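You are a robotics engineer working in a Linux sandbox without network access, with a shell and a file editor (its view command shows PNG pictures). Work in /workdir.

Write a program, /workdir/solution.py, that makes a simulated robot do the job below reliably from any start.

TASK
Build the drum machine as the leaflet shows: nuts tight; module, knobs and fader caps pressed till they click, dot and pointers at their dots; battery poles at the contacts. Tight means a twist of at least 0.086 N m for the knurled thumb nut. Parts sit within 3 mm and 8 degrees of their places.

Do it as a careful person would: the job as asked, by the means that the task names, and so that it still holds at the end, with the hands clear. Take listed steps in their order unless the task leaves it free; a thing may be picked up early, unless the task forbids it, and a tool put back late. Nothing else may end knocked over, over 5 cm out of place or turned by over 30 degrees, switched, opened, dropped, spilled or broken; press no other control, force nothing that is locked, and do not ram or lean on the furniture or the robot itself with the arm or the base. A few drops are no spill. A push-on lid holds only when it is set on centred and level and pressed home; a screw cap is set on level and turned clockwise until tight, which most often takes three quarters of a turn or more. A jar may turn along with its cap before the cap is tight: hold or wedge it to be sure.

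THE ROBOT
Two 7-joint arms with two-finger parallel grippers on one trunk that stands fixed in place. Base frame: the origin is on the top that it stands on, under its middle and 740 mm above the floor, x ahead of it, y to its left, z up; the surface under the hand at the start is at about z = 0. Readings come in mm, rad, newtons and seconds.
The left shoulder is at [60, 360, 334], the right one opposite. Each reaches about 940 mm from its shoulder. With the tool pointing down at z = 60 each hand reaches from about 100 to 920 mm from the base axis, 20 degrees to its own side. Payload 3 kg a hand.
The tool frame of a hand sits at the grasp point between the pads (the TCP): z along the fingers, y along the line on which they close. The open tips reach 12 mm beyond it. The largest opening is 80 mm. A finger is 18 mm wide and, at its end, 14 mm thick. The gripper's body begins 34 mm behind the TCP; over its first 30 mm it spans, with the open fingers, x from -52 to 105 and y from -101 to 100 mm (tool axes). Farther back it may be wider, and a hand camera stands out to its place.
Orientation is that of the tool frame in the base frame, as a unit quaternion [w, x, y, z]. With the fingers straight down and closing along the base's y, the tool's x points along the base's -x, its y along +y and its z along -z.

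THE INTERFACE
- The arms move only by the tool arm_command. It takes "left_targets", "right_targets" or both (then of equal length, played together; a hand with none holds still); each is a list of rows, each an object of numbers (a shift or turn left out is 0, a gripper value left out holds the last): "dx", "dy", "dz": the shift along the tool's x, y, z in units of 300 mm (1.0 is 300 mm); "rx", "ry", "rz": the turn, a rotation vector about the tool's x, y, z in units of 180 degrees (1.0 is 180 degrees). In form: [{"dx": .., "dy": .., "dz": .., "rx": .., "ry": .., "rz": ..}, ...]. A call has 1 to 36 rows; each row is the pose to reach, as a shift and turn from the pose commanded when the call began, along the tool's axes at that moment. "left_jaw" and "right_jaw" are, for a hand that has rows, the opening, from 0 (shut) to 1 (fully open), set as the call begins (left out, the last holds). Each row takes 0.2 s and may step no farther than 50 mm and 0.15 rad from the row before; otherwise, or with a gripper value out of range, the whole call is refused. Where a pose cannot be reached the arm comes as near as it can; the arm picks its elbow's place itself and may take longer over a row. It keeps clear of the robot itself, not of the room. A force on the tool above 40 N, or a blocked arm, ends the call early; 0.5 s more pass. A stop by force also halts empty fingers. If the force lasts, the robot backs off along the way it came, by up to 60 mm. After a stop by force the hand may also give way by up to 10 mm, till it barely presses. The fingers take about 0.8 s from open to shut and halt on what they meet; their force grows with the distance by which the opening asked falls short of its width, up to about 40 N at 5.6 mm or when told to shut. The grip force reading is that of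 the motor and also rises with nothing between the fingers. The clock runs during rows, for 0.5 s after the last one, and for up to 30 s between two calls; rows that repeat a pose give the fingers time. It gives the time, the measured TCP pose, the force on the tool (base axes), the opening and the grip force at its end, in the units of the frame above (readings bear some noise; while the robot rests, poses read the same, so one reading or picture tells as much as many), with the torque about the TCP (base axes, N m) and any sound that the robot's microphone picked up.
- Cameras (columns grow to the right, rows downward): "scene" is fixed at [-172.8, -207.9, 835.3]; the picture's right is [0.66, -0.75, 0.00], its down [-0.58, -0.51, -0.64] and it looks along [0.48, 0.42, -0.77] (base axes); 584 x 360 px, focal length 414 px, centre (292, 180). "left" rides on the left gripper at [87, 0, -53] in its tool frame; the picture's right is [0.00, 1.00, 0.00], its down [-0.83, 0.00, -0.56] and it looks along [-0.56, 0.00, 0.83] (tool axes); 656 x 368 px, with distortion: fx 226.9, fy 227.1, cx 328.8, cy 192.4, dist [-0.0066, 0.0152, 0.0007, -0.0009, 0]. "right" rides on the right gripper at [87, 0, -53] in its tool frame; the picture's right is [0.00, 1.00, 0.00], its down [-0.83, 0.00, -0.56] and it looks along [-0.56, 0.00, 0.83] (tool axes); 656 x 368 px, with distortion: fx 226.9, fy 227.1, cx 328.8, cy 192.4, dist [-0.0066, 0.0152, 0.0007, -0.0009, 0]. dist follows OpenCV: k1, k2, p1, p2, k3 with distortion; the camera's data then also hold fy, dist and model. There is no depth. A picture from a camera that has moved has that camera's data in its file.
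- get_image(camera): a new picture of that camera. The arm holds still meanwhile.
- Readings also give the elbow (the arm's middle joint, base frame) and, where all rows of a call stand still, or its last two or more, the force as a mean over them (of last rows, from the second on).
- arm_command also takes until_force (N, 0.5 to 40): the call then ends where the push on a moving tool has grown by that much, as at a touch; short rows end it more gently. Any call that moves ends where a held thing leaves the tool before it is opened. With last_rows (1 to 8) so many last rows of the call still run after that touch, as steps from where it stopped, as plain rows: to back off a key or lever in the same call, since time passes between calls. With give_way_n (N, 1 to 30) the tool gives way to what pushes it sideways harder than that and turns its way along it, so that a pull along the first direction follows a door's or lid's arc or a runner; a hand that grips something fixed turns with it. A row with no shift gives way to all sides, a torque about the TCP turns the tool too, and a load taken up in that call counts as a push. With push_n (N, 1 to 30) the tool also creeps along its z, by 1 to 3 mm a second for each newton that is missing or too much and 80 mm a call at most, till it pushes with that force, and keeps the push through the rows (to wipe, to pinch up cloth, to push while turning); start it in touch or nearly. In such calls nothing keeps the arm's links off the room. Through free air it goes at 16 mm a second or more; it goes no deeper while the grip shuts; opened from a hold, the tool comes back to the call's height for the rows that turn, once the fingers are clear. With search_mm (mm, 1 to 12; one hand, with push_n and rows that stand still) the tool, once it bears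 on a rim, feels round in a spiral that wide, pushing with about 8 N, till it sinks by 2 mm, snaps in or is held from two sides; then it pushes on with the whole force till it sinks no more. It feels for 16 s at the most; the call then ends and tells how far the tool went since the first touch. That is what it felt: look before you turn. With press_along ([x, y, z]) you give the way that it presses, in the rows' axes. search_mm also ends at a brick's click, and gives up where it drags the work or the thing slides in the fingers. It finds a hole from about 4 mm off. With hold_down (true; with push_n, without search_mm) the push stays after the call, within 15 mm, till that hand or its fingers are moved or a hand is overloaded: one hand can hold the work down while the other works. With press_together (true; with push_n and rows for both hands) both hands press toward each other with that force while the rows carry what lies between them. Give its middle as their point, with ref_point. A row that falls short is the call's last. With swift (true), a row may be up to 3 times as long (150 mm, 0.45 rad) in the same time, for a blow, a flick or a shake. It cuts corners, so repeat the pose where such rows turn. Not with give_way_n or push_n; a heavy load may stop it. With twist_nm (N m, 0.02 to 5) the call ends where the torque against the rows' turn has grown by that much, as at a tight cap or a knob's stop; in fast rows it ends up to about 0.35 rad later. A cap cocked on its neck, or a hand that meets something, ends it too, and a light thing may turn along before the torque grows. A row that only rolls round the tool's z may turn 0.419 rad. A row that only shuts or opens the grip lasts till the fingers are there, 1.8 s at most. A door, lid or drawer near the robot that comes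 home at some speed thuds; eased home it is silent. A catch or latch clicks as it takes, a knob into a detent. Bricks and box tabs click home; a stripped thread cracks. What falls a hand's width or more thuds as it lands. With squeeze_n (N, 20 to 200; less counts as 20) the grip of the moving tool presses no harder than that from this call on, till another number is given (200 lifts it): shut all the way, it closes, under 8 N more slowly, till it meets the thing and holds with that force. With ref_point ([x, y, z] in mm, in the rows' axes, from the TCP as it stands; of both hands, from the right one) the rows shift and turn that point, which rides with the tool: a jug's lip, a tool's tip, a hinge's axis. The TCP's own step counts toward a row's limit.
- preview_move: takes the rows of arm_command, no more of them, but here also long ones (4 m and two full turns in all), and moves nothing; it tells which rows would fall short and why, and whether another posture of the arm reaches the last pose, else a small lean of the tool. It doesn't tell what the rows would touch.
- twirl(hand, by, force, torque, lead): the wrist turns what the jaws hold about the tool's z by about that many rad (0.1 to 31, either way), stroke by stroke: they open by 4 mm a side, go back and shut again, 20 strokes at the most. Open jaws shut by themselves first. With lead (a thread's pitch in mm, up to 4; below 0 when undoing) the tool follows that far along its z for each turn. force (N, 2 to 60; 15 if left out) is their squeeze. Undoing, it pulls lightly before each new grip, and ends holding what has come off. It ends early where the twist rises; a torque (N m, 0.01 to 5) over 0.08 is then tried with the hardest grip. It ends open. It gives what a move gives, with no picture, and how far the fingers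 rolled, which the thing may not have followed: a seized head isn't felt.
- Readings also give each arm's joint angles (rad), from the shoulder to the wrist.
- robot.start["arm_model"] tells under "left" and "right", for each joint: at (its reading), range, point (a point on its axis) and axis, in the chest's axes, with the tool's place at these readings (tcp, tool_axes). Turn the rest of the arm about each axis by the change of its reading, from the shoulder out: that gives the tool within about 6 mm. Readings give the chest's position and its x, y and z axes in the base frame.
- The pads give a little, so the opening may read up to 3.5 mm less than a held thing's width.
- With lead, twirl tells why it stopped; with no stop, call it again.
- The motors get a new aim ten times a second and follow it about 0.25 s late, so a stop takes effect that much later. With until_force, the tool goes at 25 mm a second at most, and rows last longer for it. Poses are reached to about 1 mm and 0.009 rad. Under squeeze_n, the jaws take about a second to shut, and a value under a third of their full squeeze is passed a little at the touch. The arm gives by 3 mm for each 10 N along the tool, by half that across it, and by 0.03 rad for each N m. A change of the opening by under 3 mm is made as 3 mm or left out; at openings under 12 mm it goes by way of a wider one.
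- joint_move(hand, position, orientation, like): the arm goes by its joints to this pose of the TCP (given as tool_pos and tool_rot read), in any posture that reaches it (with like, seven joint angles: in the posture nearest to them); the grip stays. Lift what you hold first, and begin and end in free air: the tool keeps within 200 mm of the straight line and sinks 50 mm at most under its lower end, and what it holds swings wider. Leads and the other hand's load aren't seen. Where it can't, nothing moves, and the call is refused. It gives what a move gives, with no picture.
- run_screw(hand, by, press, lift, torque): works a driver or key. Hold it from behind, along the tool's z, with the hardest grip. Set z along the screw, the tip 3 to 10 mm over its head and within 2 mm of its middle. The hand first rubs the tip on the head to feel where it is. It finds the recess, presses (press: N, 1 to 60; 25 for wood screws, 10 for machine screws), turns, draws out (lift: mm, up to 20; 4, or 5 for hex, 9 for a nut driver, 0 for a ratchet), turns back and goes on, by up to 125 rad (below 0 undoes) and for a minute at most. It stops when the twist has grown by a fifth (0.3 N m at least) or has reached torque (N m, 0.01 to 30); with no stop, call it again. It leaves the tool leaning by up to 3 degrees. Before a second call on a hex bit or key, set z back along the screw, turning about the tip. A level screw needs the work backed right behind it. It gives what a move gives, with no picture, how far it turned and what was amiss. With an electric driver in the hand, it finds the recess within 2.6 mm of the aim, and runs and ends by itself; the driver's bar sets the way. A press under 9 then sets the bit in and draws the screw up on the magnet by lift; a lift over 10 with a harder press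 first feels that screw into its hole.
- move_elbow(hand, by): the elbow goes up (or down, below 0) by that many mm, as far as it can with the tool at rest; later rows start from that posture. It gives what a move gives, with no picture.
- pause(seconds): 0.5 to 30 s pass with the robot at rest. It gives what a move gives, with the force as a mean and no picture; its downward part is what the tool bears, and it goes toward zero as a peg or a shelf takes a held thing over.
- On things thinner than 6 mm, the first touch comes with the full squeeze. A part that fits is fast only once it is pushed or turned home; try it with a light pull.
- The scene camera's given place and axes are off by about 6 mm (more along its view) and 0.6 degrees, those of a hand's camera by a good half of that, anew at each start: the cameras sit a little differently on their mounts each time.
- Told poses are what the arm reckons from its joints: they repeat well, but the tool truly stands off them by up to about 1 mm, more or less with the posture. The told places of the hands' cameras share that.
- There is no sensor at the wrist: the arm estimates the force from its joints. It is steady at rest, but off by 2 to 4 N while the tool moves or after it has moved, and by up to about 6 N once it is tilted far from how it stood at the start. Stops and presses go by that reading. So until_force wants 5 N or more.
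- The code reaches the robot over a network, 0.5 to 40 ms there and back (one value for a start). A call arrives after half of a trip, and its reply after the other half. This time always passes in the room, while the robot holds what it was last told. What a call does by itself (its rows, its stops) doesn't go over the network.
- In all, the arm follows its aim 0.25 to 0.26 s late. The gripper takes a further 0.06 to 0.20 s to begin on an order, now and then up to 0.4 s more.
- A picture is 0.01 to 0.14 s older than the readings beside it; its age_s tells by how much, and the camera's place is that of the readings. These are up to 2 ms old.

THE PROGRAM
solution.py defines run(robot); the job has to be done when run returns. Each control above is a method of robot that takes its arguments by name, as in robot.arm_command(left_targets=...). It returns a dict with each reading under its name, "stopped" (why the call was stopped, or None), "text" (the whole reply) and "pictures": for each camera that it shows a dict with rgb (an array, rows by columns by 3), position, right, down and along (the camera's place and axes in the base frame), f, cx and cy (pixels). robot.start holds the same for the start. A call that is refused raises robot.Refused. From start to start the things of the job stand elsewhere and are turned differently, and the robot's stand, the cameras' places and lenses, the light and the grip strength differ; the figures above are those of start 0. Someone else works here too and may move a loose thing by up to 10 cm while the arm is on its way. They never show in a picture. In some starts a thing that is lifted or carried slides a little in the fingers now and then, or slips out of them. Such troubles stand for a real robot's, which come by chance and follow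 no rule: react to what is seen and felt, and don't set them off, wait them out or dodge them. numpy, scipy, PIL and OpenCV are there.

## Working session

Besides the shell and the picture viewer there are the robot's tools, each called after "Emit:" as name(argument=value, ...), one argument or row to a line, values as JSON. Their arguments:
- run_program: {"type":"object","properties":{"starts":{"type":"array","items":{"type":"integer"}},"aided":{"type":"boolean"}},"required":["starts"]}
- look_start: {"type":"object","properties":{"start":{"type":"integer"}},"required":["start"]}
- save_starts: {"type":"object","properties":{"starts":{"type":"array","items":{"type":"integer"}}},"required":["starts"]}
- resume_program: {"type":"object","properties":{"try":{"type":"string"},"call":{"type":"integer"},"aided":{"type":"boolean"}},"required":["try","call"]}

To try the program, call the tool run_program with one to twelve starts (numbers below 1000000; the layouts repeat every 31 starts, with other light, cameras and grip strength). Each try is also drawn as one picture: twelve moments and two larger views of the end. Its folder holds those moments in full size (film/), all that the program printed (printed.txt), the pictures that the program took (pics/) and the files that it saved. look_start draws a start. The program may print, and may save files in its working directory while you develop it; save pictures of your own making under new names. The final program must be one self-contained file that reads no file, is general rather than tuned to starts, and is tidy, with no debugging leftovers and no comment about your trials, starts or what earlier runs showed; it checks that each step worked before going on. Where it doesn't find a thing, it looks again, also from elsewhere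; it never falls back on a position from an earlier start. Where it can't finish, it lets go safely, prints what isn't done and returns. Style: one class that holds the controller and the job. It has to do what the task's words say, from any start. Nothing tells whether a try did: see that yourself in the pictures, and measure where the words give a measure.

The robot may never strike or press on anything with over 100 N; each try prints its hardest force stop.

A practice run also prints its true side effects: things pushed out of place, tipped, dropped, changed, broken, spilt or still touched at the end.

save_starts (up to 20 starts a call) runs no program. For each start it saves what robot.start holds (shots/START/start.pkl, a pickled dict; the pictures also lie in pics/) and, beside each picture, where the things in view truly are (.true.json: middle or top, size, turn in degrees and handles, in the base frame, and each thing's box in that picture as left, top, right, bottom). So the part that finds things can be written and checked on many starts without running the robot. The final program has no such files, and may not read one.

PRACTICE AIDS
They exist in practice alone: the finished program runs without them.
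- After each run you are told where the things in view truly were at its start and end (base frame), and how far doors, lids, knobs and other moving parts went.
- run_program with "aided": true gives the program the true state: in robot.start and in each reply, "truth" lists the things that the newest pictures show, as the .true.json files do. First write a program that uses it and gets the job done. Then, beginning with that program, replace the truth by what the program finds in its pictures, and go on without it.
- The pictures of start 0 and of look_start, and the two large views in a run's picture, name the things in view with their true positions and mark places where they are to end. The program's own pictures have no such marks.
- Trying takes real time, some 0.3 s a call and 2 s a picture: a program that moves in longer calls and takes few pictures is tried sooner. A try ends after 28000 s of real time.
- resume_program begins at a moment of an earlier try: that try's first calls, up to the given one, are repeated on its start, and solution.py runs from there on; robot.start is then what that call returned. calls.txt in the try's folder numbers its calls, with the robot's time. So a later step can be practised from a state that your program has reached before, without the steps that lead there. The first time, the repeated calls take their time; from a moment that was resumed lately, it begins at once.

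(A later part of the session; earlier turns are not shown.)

```bash
cd /workdir && cat src/00_head.py src/30_motion.py src/99_run.py
```

```text
"""Builds the drum machine kit with two arms, from their cameras and force readings alone.

Lengths are in mm, joint angles in rad and yaws in degrees. A pose is a 4x4 matrix in the base
frame. The case's frame lies on the table under its middle, with x along the row of knobs and y
toward them; a part's frame lies under its middle and is parallel to the case's once it is fitted.
"""
from contextlib import contextmanager, suppress
from itertools import product
from types import SimpleNamespace

import cv2
import numpy as np
from scipy import ndimage
from scipy.optimize import least_squares
from scipy.sparse.csgraph import shortest_path
from scipy.spatial.transform import Rotation

HANDS = ("left", "right")
POINTING_DOWN = np.diag([-1.0, 1.0, -1.0, 1.0])
ON_TABLE = np.eye(6)[[0, 1, 5]]     # the twists that a standing thing can make
TIP = 12.0          # finger tips beyond the tool's origin
FINGER = 14.0       # thickness of a finger at its end
FULL_OPENING = 80.0
CAMERA = np.array([87.0, 0.0, -53.0])
GAMMA = 2.2         # of the pictures
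SURVEY_HEIGHT = 440.0
SURVEY_SPOTS = {"left": [(230, 650), (440, 640), (650, 520), (650, 190), (400, 270), (170, 160)],
                "right": [(170, -140), (390, -60), (650, -120), (650, -430), (440, -400), (270, -520)]}

ROOM_GAP = 2.5      # least room to other things where a hand works
WAY_GAP = 15.0      # and on its way there
ROBOT_GAP = 20.0    # least room to the robot's own body, to begin with
SWING_GAP = 55.0    # and what a move by the joints needs
SLACK = 1.5         # by which a move that has been planned may get tighter before it is given up
GRIP_ROOM = 6.0     # between each open finger and the part that it is to take
CARRY_HEIGHT = 75.0     # of a carried part's foot: over all of the kit
LOW_CARRY_HEIGHT = 62.0     # close to its own shoulder, a hand cannot lift higher
SURE = 0.45         # the share of a model's edges that a picture has to show
UPRIGHT = 0.72      # and that of a small part's top, if it stands the right way up
FLIP = 8.0          # the cost of a posture with the wrist turned over; an easy one costs about 1
ATTEMPTS = 30       # at each step of the job

# The arm stretched upright, from the shoulder: elbow, wrist from the elbow, tool from the wrist.
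UPPER_ARM = np.array([82.5, 0.0, 316.0])
FOREARM = np.array([-82.5, 0.0, 384.0])
WRIST = np.array([-88.0, 0.0, 207.0])

# Spheres that cover an arm and its hand, as (link, x, y, z, radius). Link 2 is placed from the
# shoulder, 3 from the elbow, 4 and 5 from the wrist and 6 is the tool's frame.
ARM_SPHERES = np.array(
    [(0, 0, y, 0, 58) for y in (-62, 62)] + [(2, 0, 0, z, 60) for z in (110, 210)]
    + [(2, 82, y, 316, 58) for y in (-50, 50)] + [(3, -82, 0, z, 58) for z in (80, 150)]
    + [(4, 0, 55, -120, 42), (4, 0, 62, -10, 52), (5, 0, 0, 0, 52)]
    + [(6, 0, 0, -240, 48), (6, 0, 0, -185, 48), (6, 0, 0, -130, 53)] + [(6, 0, y, -66, 32) for y in (-72, -36, 0, 36, 72)]
    + [(6, 0, y, z, 16) for y in (-87, 87) for z in (-48, -85)]
    + [(6, -42, y, z, 15) for y in (-10, 10) for z in (-55, -75)] + [(6, 55, 0, -70, 20), (6, 92, 0, -66, 21)], float)
HAND_SPHERES = ARM_SPHERES[ARM_SPHERES[:, 0] == 6, 1:]
# Those of a shut finger, as (x, y, z, radius) in the tool's frame.
FINGER_SPHERES = np.array([(-4, 7, 5, 7.5), (4, 7, 5, 7.5), (0, 9, -7, 10), (0, 14, -22, 14)], float)
# The camera's post between the arms.
POST_SPHERES = np.array([(0, 0, 0, 53), (0, 0, 40, 46)]
                        + [(x, y, 91, 16) for x in range(-123, 58, 18) for y in (-14, 14)]
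                        + [(-0.255 * z, 0, 100 + z, 22) for z in range(0, 900, 30)], float)

# The map of the room: its corner, cell size and extent, and the heights at which it is carved.
MAP_CORNER = np.array([-100.0, -1000.0])
MAP_CELL = 5.0
MAP_SHAPE = (200, 420)
MAP_LEVELS = np.r_[0:130:10, 140:300:20].astype(float)
LEAFLET_LEAN = 27.0

# The kit, in the case's frame.
SWITCHES = [(x, y) for y in (-18.0, -64.0) for x in (-43.0, 0.0, 43.0)]
STUDS = [(-92.0, 75.0), (92.0, -75.0), (92.0, 75.0), (-92.0, -75.0)]
SHAFTS = [(x, 68.0) for x in (-54.0, -18.0, 18.0, 54.0)]
STEMS = [(-87.0, -13.0), (87.0, 12.0)]
SOCKET = (46.0, 29.0)
HOLDER = (-33.3, 29.0)
HANDLE = (0.0, 29.0)

# The job in the leaflet's order: each part's kind and colour, and where its foot is to be.
STEPS = [SimpleNamespace(kind=kind, colour=colour, seat=(*place, height)) for kind, colours, places, height in [
    ("module", ["purple"], [SOCKET], 17.2),
    ("battery", ["orange"], [HOLDER], 18.0),
    ("pad", ["blue", "yellow", "red", "red", "blue", "yellow"], SWITCHES, 28.0),
    ("plate", ["cream"], [(0.0, 0.0)], 36.0),
    ("nut", ["yellow"] * 4, STUDS, 39.0),
    ("knob", ["black", "teal", "black", "teal"], SHAFTS, 40.0),
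    ("cap", ["orange"] * 2, STEMS, 40.0)] for colour, place in zip(colours, places)]

# How the parts are handled. tips: height of the finger tips over the foot. grips: yaws of the tool
# on the part. turn: degrees by which the part may sit turned. entry, rest: height of the foot where
# the part meets its seat, and where it is let go or pressed. push: newtons that make it click.
# free: by how much the jaws open to let go of it.
HANDLING = {kind: SimpleNamespace(tips=tips, grips=grips, turn=turn, entry=entry, rest=rest, push=push, free=free)
            for kind, tips, grips, turn, entry, rest, push, free in [
                ("module", 7.5, (0, 180), 360, 24.0, 18.2, 24, 5.0),
                ("battery", 10.0, (0, 180), 360, 28.0, 18.0, 0, 3.8),
                ("pad", 11.0, (0, 90, 180, 270), 90, 36.0, 33.5, 0, 5.0),
                ("plate", 5.5, (0, 180), 360, 52.0, 36.0, 0, 8.0),
                ("nut", 3.0, range(0, 360, 30), 30, 47.0, 43.5, 0, 9.0),
                ("knob", 5.0, (35, 50, 130, 145, 215, 230, 310, 325), 360, 52.0, 41.3, 24, 6.0),
                ("cap", 3.0, (0, 90, 180, 270), 180, 49.0, 40.9, 14, 8.0)]}
FREE_RUN = 2400.0       # degrees that a nut may run down its stud before it bears
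NUT_TORQUE = 0.13       # N m, half as much again as a tight nut needs
PITCH = 0.8

LEANS = (-34, -27, -20, -12, 0, 15, 30, 48)   # of the tool, to take a part that is hard to get at or to tip one over

# Solids as (length, width, foot, top, x, y, radius of the edges); a width of 0 makes a cylinder.
# Of the case, only the cheeks are fitted to pictures; "works" is all of it, for the fingers.
SOLIDS = {
    "pad": [(30.0, 30.0, 0.0, 17.6, 0, 0, 1.5), (34.0, 34.0, 0.0, 2.5, 0, 0, 0.3)],
    "nut": [(17.4, 0, 0.0, 12.0, 0, 0, 1.0)],
    "knob": [(18.3, 0, 0.0, 16.8, 0, 0, 1.0)],
    "cap": [(20.0, 13.0, 0.0, 14.0, 0, 0, 1.0)],
    "module": [(39.7, 17.6, 5.5, 15.1, 0, 0, 0.7)],
    "battery": [(45.6, 25.6, 0.0, 17.1, 2.6, 0, 2.0)],
    "plate": [(207.7, 179.9, 0.0, 3.1, 0, 0, 0.0), (55.8, 17.8, 3.1, 17.7, *HANDLE, 0.0)],
    "case": [(11.6, 185.5, 0.0, 38.7, x, 0, 1.5) for x in (-111.2, 111.2)],
    "works": [(length, width, 0.0, top, x, y, 0.0) for length, width, top, places in [
        (234, 186, 13, [(0, 0)]), (12, 186, 39, [(-111, 0), (111, 0)]), (234, 6, 36, [(0, -90), (0, 90)]),
        (131, 88, 28, [(0, -43.5)]), (16, 16, 31, SWITCHES), (56, 33, 25, [HOLDER]), (38, 18, 22, [SOCKET]),
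        (10, 72, 33, [(-87, 0), (87, 0)]), (3, 6, 49, STEMS), (15, 0, 31, SHAFTS), (6, 0, 52, SHAFTS),
        (7, 0, 47, STUDS)] for x, y in places],
}
# Colours beside the table's own, as (least hue, greatest hue, least saturation); see _tint.
COLOURS = {"red": (-12, 14, 0.7), "orange": (-55, 10, 0.3), "yellow": (-88, -51, 0.27), "blue": (95, 135, 0.35),
           "teal": (140, 181, 0.22), "purple": (45, 80, 0.33), "cream": (5, 55, 0.1)}
SHADOW_CAST = np.array([0.33, -0.94])   # the way in which the table's red and blue shift in shadows
# The small parts: how many there are of each, and by how many degrees each can turn and look the same.
STOCK = {("module", "purple"): 1, ("battery", "orange"): 1, ("pad", "red"): 2, ("pad", "blue"): 2,
         ("pad", "yellow"): 2, ("nut", "yellow"): 4, ("knob", "black"): 2, ("knob", "teal"): 2, ("cap", "orange"): 2}
SYMMETRY = {"pad": 90, "cap": 180, "module": 180, "battery": 180, "nut": 0, "knob": 0}
# The marks on the parts' tops, as (length, width, x, y, z), with the colour channel that shows
# each best and whether it is brighter (1) or darker (-1) there than the part.
MARKS = {kind: SimpleNamespace(shape=shape, channel=channel, sign=sign) for kind, shape, channel, sign in [
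    ("module", (7.8, 0, -13.35, 0.0, 15.1), 1, 1),
    ("battery", (10.5, 25.0, -14.15, 0.0, 17.1), 0, -1),
    ("nut", (5.0, 0, 0.0, 0.0, 12.0), 0, -1),
    ("knob", (2.8, 10.0, 0.0, 5.0, 17.2), 0, 1),
    ("cap", (18.4, 2.0, 0.0, 0.0, 14.1), 2, 1)]}
BATTERY_LENGTH = 48.4   # with its poles
# The case with all that it may come to hold.
BULK = {"case": [(234.0, 186.0, 0.0, 39.0, 0, 0, 0.0), (202.0, 168.0, 39.0, 54.0, 0, 0, 0.0),
                 (127.0, 19.0, 54.0, 57.0, 0, 68.0, 0.0)]}


class DrumMachineBuilder:
    """The controller of the two arms and the assembly job."""

    class Trouble(Exception):
        """A step did not work out."""

    def __init__(self, robot):
        self.robot = robot
        self.state = robot.start
        self.arms = {hand: self._read_arm(hand) for hand in HANDS}
        self.aim = {hand: self._tool(hand) for hand in HANDS}
        self.mount = {camera: np.zeros(6) for camera in (*HANDS, "scene")}
        self.held = dict.fromkeys(HANDS)
        self.lost = None
        self.barred = []
        self.leeway = 0.0
        self.berth = ROBOT_GAP
        self.gauged = None
        self.parked = set()
        self.clicked = False
        self.placed = None
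        self.shaken = False
        self.run = 0.0
        self.misgivings = 0
        self.table_tint = {}
        self.case = None
        self.loose = []
        self.steps = list(STEPS)
        self.done = []
        self.wall = 700.0
        self.solid = np.ones((len(MAP_LEVELS), *MAP_SHAPE), bool)
        self.distances = np.zeros(self.solid.shape, np.float32)


    # ------------------------------------------------------------------ moves

    def _call(self, control, **arguments):
        try:
            self.state = getattr(self.robot, control)(**arguments)
        except self.robot.Refused as refusal:
            raise self.Trouble(f"{control} was refused: {refusal}") from refusal
        self.clicked |= any(sound in self.state["text"].partition("heard:")[2] for sound in ("snap", "click"))
        for hand, held in self.held.items():
            if held and (self.state[hand + "_width"] < held.width - 5 or "left the tool" in str(self.state["stopped"])):
                self.held[hand], self.lost = None, SimpleNamespace(thing=held.thing, hand=hand)
                self.shaken = True
                raise self.Trouble(f"the {held.thing.kind} slipped out of the fingers")
        return self.state

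    def _play(self, hand, poses, opening=None, **options):
        """Takes a hand through poses in one call, and keeps track of the pose last commanded."""
        start = self.aim[hand]
        rows = []
        for pose in poses:
            twist = self._between(start, pose).reshape(2, 3) @ start[:3, :3] / [[300.0], [180.0]]
            rows.append(dict(zip(("dx", "dy", "dz", "rx", "ry", "rz"), twist.ravel().tolist())))
        options[hand + "_targets"] = rows
        if opening is not None:
            options[hand + "_jaw"] = float(np.clip(opening / FULL_OPENING, 0, 1))
        reply = self._call("arm_command", **options)
        cut = reply["stopped"] or "push_n" in options or "out of reach" in reply["text"]
        self.aim[hand] = self._tool(hand) if cut else poses[-1]
        self.berth += 4 * ("would meet" in reply["text"])
        return reply

    def _line(self, hand, *corners, step=40.0, rest=1, **options):
        """Moves a hand straight from pose to pose, by so many mm a row, and rests at the last for some rows."""
        poses = []
        for start, end in zip((self.aim[hand], *corners), corners):
            twist = self._between(start, end)
            count = int(np.ceil(max(np.linalg.norm(twist[:3]) / step, np.linalg.norm(twist[3:]) / 7.5, 1)))
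            poses += [self._twisted(start, twist * row / count) for row in range(1, count + 1)]
        return self._play(hand, poses + poses[-1:] * rest, **options)

    def _align(self, hand, pose):
        """Brings a hand level with a pose more closely than one move does, by coming in anew where it is off."""
        for _ in range(8):
            miss = self._between(self._tool(hand), pose)[:2]
            off = np.abs(miss) > 0.25
            if not off.any():
                return
            aim = self._shifted(self.aim[hand], *(0.4 * miss * off))
            self._play(hand, [self._shifted(aim, *(-3.0 * np.sign(miss) * off)), aim, aim])

    def _jaws(self, hand, opening, **options):
        self._play(hand, [self.aim[hand]], opening, **options)
        return self.state[hand + "_width"]

    def _swing(self, hand, pose, joints):
        """Goes by the joints to a pose, in the posture given; tells whether the robot took that on."""
        x, y, z, w = Rotation.from_matrix(pose[:3, :3]).as_quat().tolist()
        try:
            reply = self._call("joint_move", hand=hand, position=pose[:3, 3].tolist(), orientation=[w, x, y, z],
                               like=(joints * self.arms[hand].signs).tolist())
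        except self.Trouble:
            if self.lost:
                raise
            return False
        self.aim[hand] = self._tool(hand) if reply["stopped"] else pose
        self._expect_at(hand, pose)
        return True


def run(robot):
    DrumMachineBuilder(robot).build()
```

```bash
cd /workdir && cat src/35_travel.py src/25_room.py src/20_kin.py
```

```text
    # ------------------------------------------------------------------ postures and routes

    def _reach(self, hand, poses, opening=FULL_OPENING, load=None, ignore=(), other_joints=None, near=None, slack=0.0):
        """The best posture in which a hand can go straight through some poses, or None.

        It is given for the last pose, with a cost for strain, tight room and the way from near.
        """
        if any(goal.hand == hand and (np.abs(self._between(goal.pose, poses[-1])) < [25] * 3 + [10] * 3).all()
               for goal in self.barred):
            return None
        joints = self._solve(hand, poses[0])
        joints = joints[(np.abs(joints[:, 2]) < 1.8) & (joints[:, 1] > -0.9)]
        if not len(joints):
            return None
        joints = joints[np.argsort(self._strain(hand, joints))]
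        joints = np.vstack([joints[:2], joints[2::min(1 + len(joints) // 60, 4)]])[:60]
        cost = FLIP * (np.abs(joints[:, 4]) > 1.5)
        for index, pose in enumerate(poses):
            if index:
                options = self._solve(hand, pose)
                if not len(options):
                    return None
                apart = np.abs(joints[:, None] - options).sum(2)
                joints, apart = options[apart.argmin(1)], apart.min(1)
                cost = np.where(apart < 1.3, cost + 6 * np.maximum(apart - 0.6, 0), np.inf)
            robot, room, heights = self._gaps(hand, joints, opening, load, ignore, other_joints)
            room = np.minimum(room, heights[:, :len(ARM_SPHERES)].min(1) - 2)
            cost += (self._strain(hand, joints) + 4 * np.maximum(1 - robot / (SWING_GAP + 20), 0) ** 2
                     + 3 * np.maximum(1 - room / 15, 0) ** 2 + 0.3 * np.maximum(ROBOT_GAP + 14 - robot, 0)) / len(poses)
            cost[(robot < self.berth - 2 * slack) | (room < ROOM_GAP - slack)] = np.inf
            if not np.isfinite(cost).any():
                return None
        if near is not None:
            cost += 0.08 * np.abs(joints - near).sum(1)
        best = cost.argmin()
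        return SimpleNamespace(cost=cost[best], joints=joints[best], gap=robot[best], pose=poses[-1], hand=hand)

    @staticmethod
    def _cheapest(options):
        return min((option for option in options if option), key=lambda option: option.cost, default=None)

    def _carried(self, hand):
        """The hand's opening, and points in its frame that outline what it holds."""
        held = self.held[hand]
        return self.state[hand + "_width"], held and self._outline(held.thing.kind, held.pose)

    def _outline(self, kind, pose):
        rings = [self._ring(length, width or length, x, y, z)
                 for length, width, foot, top, x, y, _ in SOLIDS[kind] for z in ((foot,) if kind == "plate" else (foot, top))]
        return self._apply(pose, np.vstack([self._along(ring, 25.0)[:, :3] for ring in rings] + rings))

    def _leg(self, hand, start, end):
        """The least gaps, to the robot and to the room, on the straight way between two postures."""
        ends = self._chain(hand, [start, end]).tool[:, :3, 3]
        count = int(max(np.abs(end - start).max() / 0.07, np.linalg.norm(ends[1] - ends[0]) / 14, 1)) + 2
        joints = np.linspace(start, end, count)
        gaps = self._gaps(hand, joints, *self._carried(hand))
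        robot, room, heights = map(np.min, gaps)
        tools = self._chain(hand, joints).tool
        astray = np.linalg.norm(tools[:, :3, 3] - np.linspace(*ends, count), axis=1).max()
        tame = astray < 150 and tools[:, 2, 3].min() > ends[:, 2].min() - 30 and tools[:, 2, 2].max() < -0.6
        tame &= robot > SWING_GAP or abs(end[4] - start[4]) < 0.9
        return SimpleNamespace(robot=robot, room=min(room, heights - 5), tame=tame, tools=tools, joints=joints, gaps=gaps[0])

    def _stopovers(self, hand, start, end, count):
        """Postures with the tool down, scattered along the way between two others."""
        random = np.random.default_rng(count)
        ends = self._chain(hand, [start, end]).tool[:, :2, 3]
        found = []
        for share in np.clip(random.uniform(-0.25, 1.25, count), 0, 1):
            scatter = random.uniform(0, count / 200)
            joints = start + share * (end - start)
            tool = self._chain(hand, joints).tool[0]
            place = tool[:2, 3] + random.uniform() * ([1 - share, share] @ ends - tool[:2, 3])
            x, y, yaw = [*place, self._yaw(tool)] + scatter * random.normal(0, [130, 130, 40])
            height = max(tool[2, 3], 2 * CARRY_HEIGHT * random.uniform(0.6, 1.0)) + 300 * random.uniform() ** 2
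            found += self._nearest(hand, self._down(x, y, min(height, 600), yaw), joints + scatter * random.normal(0, 0.4, 7))
        return found

    def _nearest(self, hand, pose, joints):
        """The posture for a pose that is most like another, in a list that is empty if there is none."""
        options = self._solve(hand, pose)
        return list(options[np.argsort(np.abs(options - joints).sum(1) + 0.3 * self._strain(hand, options))[:1]])

    def _exits(self, hand, joints):
        """Postures a little way off from one, and those by which a wrist that is turned over turns back."""
        tool = self._chain(hand, joints).tool[0]
        found = [near for x, y, z in product((-70, 0, 70), (-70, 0, 70), (0, 45))
                 for near in self._nearest(hand, self._shifted(tool, x, y, z), joints)]
        if abs(joints[4]) > 1.2:
            toward = np.arctan2(*(tool[:2, 3] - self.arms[hand].shoulder[:2])[::-1])
            middle = self.arms[hand].limits[6].mean()
            found += [(toward + turn, 0.1, 0.0, 2.5, np.sign(joints[4]) * 2.75 * share, 0.54 - 1.08 * share,
                       last + (middle - last) * (1 - share) / 2)
                      for turn in (-1.0, -0.5, 0.0, 0.5, 1.0) for share in (0.0, 0.5, 1.0) for last in (joints[6], middle)]
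        return found

    def _roomy(self, hand, postures):
        """Those of some postures that have room about them."""
        postures = np.reshape(postures, (-1, 7))
        robot, room, _ = self._gaps(hand, postures, *self._carried(hand))
        return postures[(robot > self.berth + 15) & (room > WAY_GAP)]

    def _route(self, hand, goal):
        """The quickest chain of postures to a goal whose legs are all clear, as those legs."""
        start = self._joints(hand)
        ends = [self._leg(hand, joints, joints) for joints in (start, goal)]
        nodes = np.array([start, goal])
        legs = {}
        for count, longest in ((0, np.inf), (50, np.inf), (200, 1.5), (300, 1.2)):
            if count:
                exits = self._exits(hand, start) + self._exits(hand, goal) if len(nodes) == 2 else []
                nodes = np.vstack([nodes, self._roomy(hand, exits + self._stopovers(hand, start, goal, count))])
            places = self._chain(hand, nodes).tool[:, :3, 3]
            spans = np.abs(nodes[:, None] - nodes).max(2)
            costs = 1.0 + spans + 0.002 * np.linalg.norm(places[:, None] - places, axis=2)
            costs[(spans > longest) | (np.abs(nodes[:, None, 4] - nodes[:, 4]) > (1.6 if count else 3.5))] = np.inf
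            for _ in range(1 + count):
                before = shortest_path(costs, indices=0, return_predecessors=True)[1]
                if before[1] < 0:
                    break
                chain = [1]
                while chain[0]:
                    chain.insert(0, before[chain[0]])
                pairs = list(zip(chain, chain[1:]))
                for pair in pairs:
                    leg = legs[pair] = legs.get(pair) or self._leg(hand, *nodes[list(pair)])
                    tight = [ends[node] for node in pair if node < 2]
                    if (not leg.tame or leg.room < min([WAY_GAP] + [end.room - 1.5 for end in tight])
                            or leg.robot < min([self.berth + 12] + [end.robot - 3 for end in tight])):
                        costs[pair] = np.inf
                if all(np.isfinite(costs[pair]) for pair in pairs):
                    return [legs[pair] for pair in pairs]
        raise self.Trouble(f"the {hand} hand has no clear way")

    def _travel(self, goal):
        """Takes a hand to a goal as _reach gives it. The plate may swing down in the fingers, so it goes higher."""
        hand = goal.hand
        stops = []
        if self.held[hand] and self.held[hand].thing.kind == "plate":
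            stops = [near for joints in (self._joints(hand), goal.joints)
                     for near in self._nearest(hand, self._shifted(self._chain(hand, joints).tool[0], z=45), joints)
                     if np.abs(near - joints).max() < 0.5 and len(self._roomy(hand, near))]
        with self._trying(hand, goal.pose):
            for stop in [*stops, goal.joints]:
                route = self._route(hand, stop)
                self.parked.discard(hand)
                if stop is goal.joints:
                    route[-1].tools[-1] = goal.pose
                for leg in route:
                    self._cover(hand, leg)

    @contextmanager
    def _trying(self, hand, pose):
        """Bars a hand from a pose if what it tries there does not work out."""
        try:
            yield
        except self.Trouble:
            self.barred += [] if self.lost else [SimpleNamespace(hand=hand, pose=pose)]
            raise

    def _cover(self, hand, leg):
        """Goes along a leg: by the joints, as far at a time as the robot takes on, and close to the robot by rows."""
        def first(flags, since):
            return since + np.argmax(np.r_[flags[since:], True])

        clear, reached, last = leg.gaps > SWING_GAP, 0, len(leg.gaps) - 1
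        while reached < last:
            ahead, shortest = first(~clear, reached) - 1, min(last, 3)
            while ahead - reached >= shortest and not self._swing(hand, leg.tools[ahead], leg.joints[ahead]):
                ahead = (reached + ahead) // 2
            if ahead - reached < shortest:
                ahead = min(first(clear, reached + 5), last)
                self._follow(hand, leg.tools[reached + 1:ahead + 1])
            reached = ahead

    def _follow(self, hand, poses):
        """Goes by rows along a dense trail of poses."""
        rows = [self.aim[hand]]
        for pose, after in zip(poses, poses[1:]):
            step = self._between(rows[-1], after)
            if np.linalg.norm(step[:3]) > 40 or np.linalg.norm(step[3:]) > 8:
                rows.append(pose)
        rows += list(poses[-1:])
        rows = [self._twisted(start, self._between(start, end) * share) for start, end in zip(rows, rows[1:])
                for share in ((0.5, 1.0) if np.linalg.norm(self._between(start, end)[3:]) > 8 else (1.0,))]
        for first in range(0, len(rows), 18):
            self._play(hand, rows[first:first + 18])
            self._expect_at(hand, rows[first:first + 18][-1])

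    def _expect_at(self, hand, pose):
        miss = self._between(self._tool(hand), pose)
        if self.state["stopped"] or np.linalg.norm(miss[:3]) > 6 or np.linalg.norm(miss[3:]) > 4:
            raise self.Trouble(f"the {hand} hand did not arrive: {self.state['stopped'] or 'it fell short'}")

    def _back_off(self, hand):
        """Takes a hand that is close to the robot a little way off, if it finds more room there."""
        joints = self._joints(hand)
        here = self._leg(hand, joints, joints)
        legs = [self._leg(hand, joints, near) for near in self._exits(hand, joints)
                if here.robot < SWING_GAP and np.abs(near - joints).max() < 0.7]
        legs = [leg for leg in legs if leg.room > min(WAY_GAP, here.room - 1.5)
                and leg.robot > here.robot - 3 and leg.gaps[-1] > here.robot + 10]
        if legs:
            self._follow(hand, max(legs, key=lambda leg: leg.gaps[-1]).tools[1:])

    def _rest_posture(self, hand, point):
        """A posture up and out of the way, with the shoulder's slim side turned to a point."""
        arm = self.arms[hand]
        toward = np.arctan2(*(point[:2] - arm.shoulder[:2])[::-1])
        turn = arm.side * np.clip(arm.side * toward, -1.7, 0.3)
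        outward = arm.side * 0.95 - turn
        return np.array([turn, -0.12, outward, 1.1, 0.0, 2.04 + 0.12 * np.cos(outward), 0.0])

    def _park(self, hand, point):
        if hand in self.parked and np.linalg.norm(point[:2] - self.arms[hand].shoulder[:2]) > 480:
            return
        joints = self._rest_posture(hand, point)
        if np.abs(joints - self._joints(hand)).max() > 0.15:
            if hand in self.parked:
                self._back_off(self._other(hand))
            self._travel(SimpleNamespace(hand=hand, joints=joints, pose=self._chain(hand, joints).tool[0]))
        self.parked.add(hand)

    def _look(self, hand, x, y, height=SURVEY_HEIGHT):
        """A picture from about straight above a point, or None if the camera cannot get there."""
        poses = [self._down(0, 0, 0, yaw, pitch) for yaw in range(0, 360, 30) for pitch in (30, 10)]
        poses = [self._shifted(pose, *([x, y, height] - pose[:3, :3] @ CAMERA)) for pose in poses]
        for pitched in (poses[::2], poses[1::2]):
            goal = self._cheapest(self._reach(hand, [pose], *self._carried(hand), near=self._joints(hand))
                                  for pose in pitched)
            if goal:
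                self._travel(goal)
                return self._snap(hand)
        return None

    # ------------------------------------------------------------------ room to move in

    def _spheres(self, hand, joints, opening=FULL_OPENING, load=None):
        """Middles and radii of the spheres that cover an arm, its fingers and points of a load."""
        chain = self._chain(hand, joints)
        fingers = FINGER_SPHERES + [0, opening / 2, 0, 0]
        extra = [fingers, fingers * [1, -1, 1, 1]] + ([] if load is None else [np.c_[load, np.ones(len(load))]])
        model = np.vstack([ARM_SPHERES, np.insert(np.vstack(extra), 0, 6, axis=1)])
        link = model[:, 0].astype(int)
        shoulder = np.broadcast_to(self.arms[hand].shoulder, chain.elbow.shape)
        origins = np.stack([shoulder] * 3 + [chain.elbow, chain.wrist, chain.wrist, chain.tool[:, :3, 3]], 1)
        turns = np.stack(chain.links, 1)
        return origins[:, link] + np.einsum("nsij,sj->nsi", turns[:, link], model[:, 1:4]), model[:, 4]

    def _base_spheres(self, hand):
        x, y, _ = self.arms[hand].shoulder
        return np.array([(x - 75, y, 40, 85), (x, y, 20, 87), (x, y, 60, 85), (x, y, 100, 81), (x, y, 140, 81),
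                         (x, y, 180, 80), (x, y, 240, 64), (x, y, 300, 62)], float)

    @staticmethod
    def _gap(middles, radii, others):
        """For each row of spheres, the least distance to some other spheres."""
        squares = ((middles ** 2).sum(2)[..., None] - 2 * middles @ others[:, :3].T + (others[:, :3] ** 2).sum(1))
        return (np.sqrt(np.maximum(squares, 0)) - radii[:, None] - others[:, 3]).min((1, 2))

    def _robot_gap(self, hand, middles, radii, other_joints=None):
        """How far an arm stays from the other one and from its own base."""
        other = self._other(hand)
        theirs, sizes = self._spheres(other, self._joints(other) if other_joints is None else other_joints)
        rest = np.vstack([np.c_[theirs[0], sizes], self._base_spheres(other)])
        own = np.vstack([self._base_spheres(hand)] + [np.c_[middles[:1, :2].mean(1), [[62.0]]]])
        upper = np.linalg.norm(middles[:, 8:, None] - middles[:, None, :3], axis=3) - radii[8:, None] - radii[:3]
        return np.minimum.reduce([self._gap(middles, radii, rest), self._gap(middles[:, 8:], radii[8:], own),
                                  upper.min((1, 2))])

    def _room_gap(self, middles, radii, ignore=()):
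        """How far spheres stay from the wall, the post, what the map holds and the things of the kit."""
        gap = np.minimum((self.wall - middles[..., 0] - radii).min(1), self._gap(middles, radii, POST_SPHERES))
        cells = np.round((middles[..., :2] - MAP_CORNER) / MAP_CELL).astype(int)
        cells = np.clip(cells, 0, np.array(MAP_SHAPE) - 1)
        above = np.maximum(middles[..., 2] - MAP_LEVELS[:, None, None] - 10, 0)
        mapped = np.hypot(self.distances[:, cells[..., 0], cells[..., 1]], above).min(0)
        gap = np.minimum(gap, (mapped - radii).min(1) + self.leeway)
        low = middles[..., 2].min(0) - radii < 110
        if low.any():
            for thing in self._things():
                if not any(thing is other for other in ignore):
                    gap = np.minimum(gap, (self._distance(thing, middles[:, low]) - radii[low]).min(1))
        return gap

    def _gaps(self, hand, joints, opening, load=None, ignore=(), other_joints=None):
        """For rows of joint angles, how far an arm stays from the robot and the room, and each sphere from the table."""
        middles, radii = self._spheres(hand, joints, opening, load)
        return (self._robot_gap(hand, middles, radii, other_joints), self._room_gap(middles[:, 4:], radii[4:], ignore),
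                middles[..., 2] - radii)

    def _distance(self, thing, points):
        """Distances of points from a thing, below zero inside it."""
        local = (points - thing.pose[:3, 3]) @ thing.pose[:3, :3]
        least = np.inf
        for length, width, foot, top, x, y, _ in BULK.get(thing.kind, SOLIDS[thing.kind]):
            off = np.abs(local - [x, y, (foot + top) / 2])
            if not width:
                off[..., 0], off[..., 1] = np.linalg.norm(off[..., :2], axis=-1), -length
            out = off - [length / 2, width / 2, (top - foot) / 2]
            least = np.minimum(least, np.linalg.norm(np.maximum(out, 0), axis=-1) + np.minimum(out.max(-1), 0))
        return least

    def _things(self):
        return self.loose + ([self.case] if self.case else [])

    @staticmethod
    def _other(hand):
        return HANDS[hand == "left"]

    # ------------------------------------------------------------------ kinematics

    def _read_arm(self, hand):
        """Shoulder, joint ranges and the signs that mirror this arm into a common convention."""
        model = self.robot.start["arm_model"][hand]
        mirror = np.sign(model["axis"][0][2])
        signs = np.array([mirror, 1, mirror, 1, mirror, 1, mirror])
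        shoulder = np.array(model["point"][1]) + [0, 0, self.robot.start["chest position"][2]]
        return SimpleNamespace(shoulder=shoulder, signs=signs, side=np.sign(shoulder[1]),
                               limits=np.sort(np.array(model["range"]) * signs[:, None]) + [0.05, -0.05])

    def _joints(self, hand):
        return np.array(self.state[hand + "_joint angles"]) * self.arms[hand].signs

    def _tool(self, hand):
        w, x, y, z = self.state[hand + "_tool_rot"]
        pose = np.eye(4)
        pose[:3, :3] = Rotation.from_quat([x, y, z, w]).as_matrix()
        pose[:3, 3] = self.state[hand + "_tool_pos"]
        return pose

    @staticmethod
    def _turns(axis, angles):
        """Rotation matrices about y or z, one for each angle."""
        cos, sin = np.cos(angles), np.sin(angles)
        zero, one = np.zeros_like(cos), np.ones_like(cos)
        rows = ([cos, -sin, zero, sin, cos, zero, zero, zero, one] if axis == "z"
                else [cos, zero, sin, zero, one, zero, -sin, zero, cos])
        return np.stack(rows, -1).reshape(-1, 3, 3)

    def _chain(self, hand, joints):
        """Link rotations, elbow, wrist and tool poses for rows of joint angles."""
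        joints = np.atleast_2d(joints)
        links, turn = [], np.eye(3)
        for axis, angles in zip("zyzyzyz", joints.T):
            turn = turn @ self._turns(axis, angles)
            links.append(turn)
        elbow = self.arms[hand].shoulder + links[2] @ UPPER_ARM
        wrist = elbow + links[3] @ FOREARM
        tool = np.tile(np.eye(4), (len(joints), 1, 1))
        tool[:, :3, :3], tool[:, :3, 3] = links[6], wrist + links[5] @ WRIST
        return SimpleNamespace(links=links, elbow=elbow, wrist=wrist, tool=tool)

    def _solve(self, hand, pose):
        """All postures that reach a pose, in closed form for a sweep of the last joint."""
        arm = self.arms[hand]
        q7 = np.tile(np.arange(*arm.limits[6], 0.02), 2)
        branch = np.repeat([1, -1], len(q7) // 2)
        link6 = pose[:3, :3] @ self._turns("z", -q7)
        back = arm.shoulder - pose[:3, 3] + link6 @ WRIST
        upper, fore = np.linalg.norm(UPPER_ARM), np.linalg.norm(FOREARM)
        straight = np.arctan2(*UPPER_ARM[::2]) - np.arctan2(*FOREARM[::2])
        with np.errstate(invalid="ignore"):
            q4 = straight + np.arccos(((back ** 2).sum(1) - upper ** 2 - fore ** 2) / (2 * upper * fore))
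            seen4 = -(self._turns("y", -q4) @ UPPER_ARM + FOREARM)
            seen6 = np.einsum("nji,nj->ni", link6, back)
            q6 = (branch * np.arccos(seen4[:, 2] / np.hypot(seen6[:, 0], seen6[:, 2]))
                  - np.arctan2(seen6[:, 0], seen6[:, 2]))
        seen5 = np.einsum("nij,nj->ni", self._turns("y", q6), seen6)
        q5 = np.arctan2(0.0, seen4[:, 0]) - np.arctan2(seen5[:, 1], seen5[:, 0])
        link3 = link6 @ self._turns("y", -q6) @ self._turns("z", -q5) @ self._turns("y", -q4)
        found = []
        for lean in (1, -1):
            q1 = np.arctan2(lean * link3[:, 1, 2], lean * link3[:, 0, 2])
            q2 = lean * np.arccos(np.clip(link3[:, 2, 2], -1, 1))
            q3 = np.arctan2(lean * link3[:, 2, 1], -lean * link3[:, 2, 0])
            found.append(np.c_[q1, q2, q3, q4, q5, q6, q7])
        found = np.vstack(found)
        found[:, :6] = (found[:, :6] + np.pi) % (2 * np.pi) - np.pi
        return found[((found >= arm.limits[:, 0]) & (found <= arm.limits[:, 1])).all(1)]

    def _strain(self, hand, joints):
        """How awkward postures are: twisted, with the elbow low, or near a joint's end."""
        limits = self.arms[hand].limits
        slack = np.minimum(joints - limits[:, 0], limits[:, 1] - joints)
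        slack[:, 3] = np.minimum(2 * slack[:, 3], joints[:, 3] - 0.45)
        sideways = np.abs(self._chain(hand, joints).links[3][:, 2, 1])
        return (0.3 * np.abs(joints[:, 2]) + 0.5 * np.abs(joints[:, 4]) + 4 * sideways ** 2
                + 60 * (np.maximum(0.2 - slack, 0) ** 2).sum(1))
```

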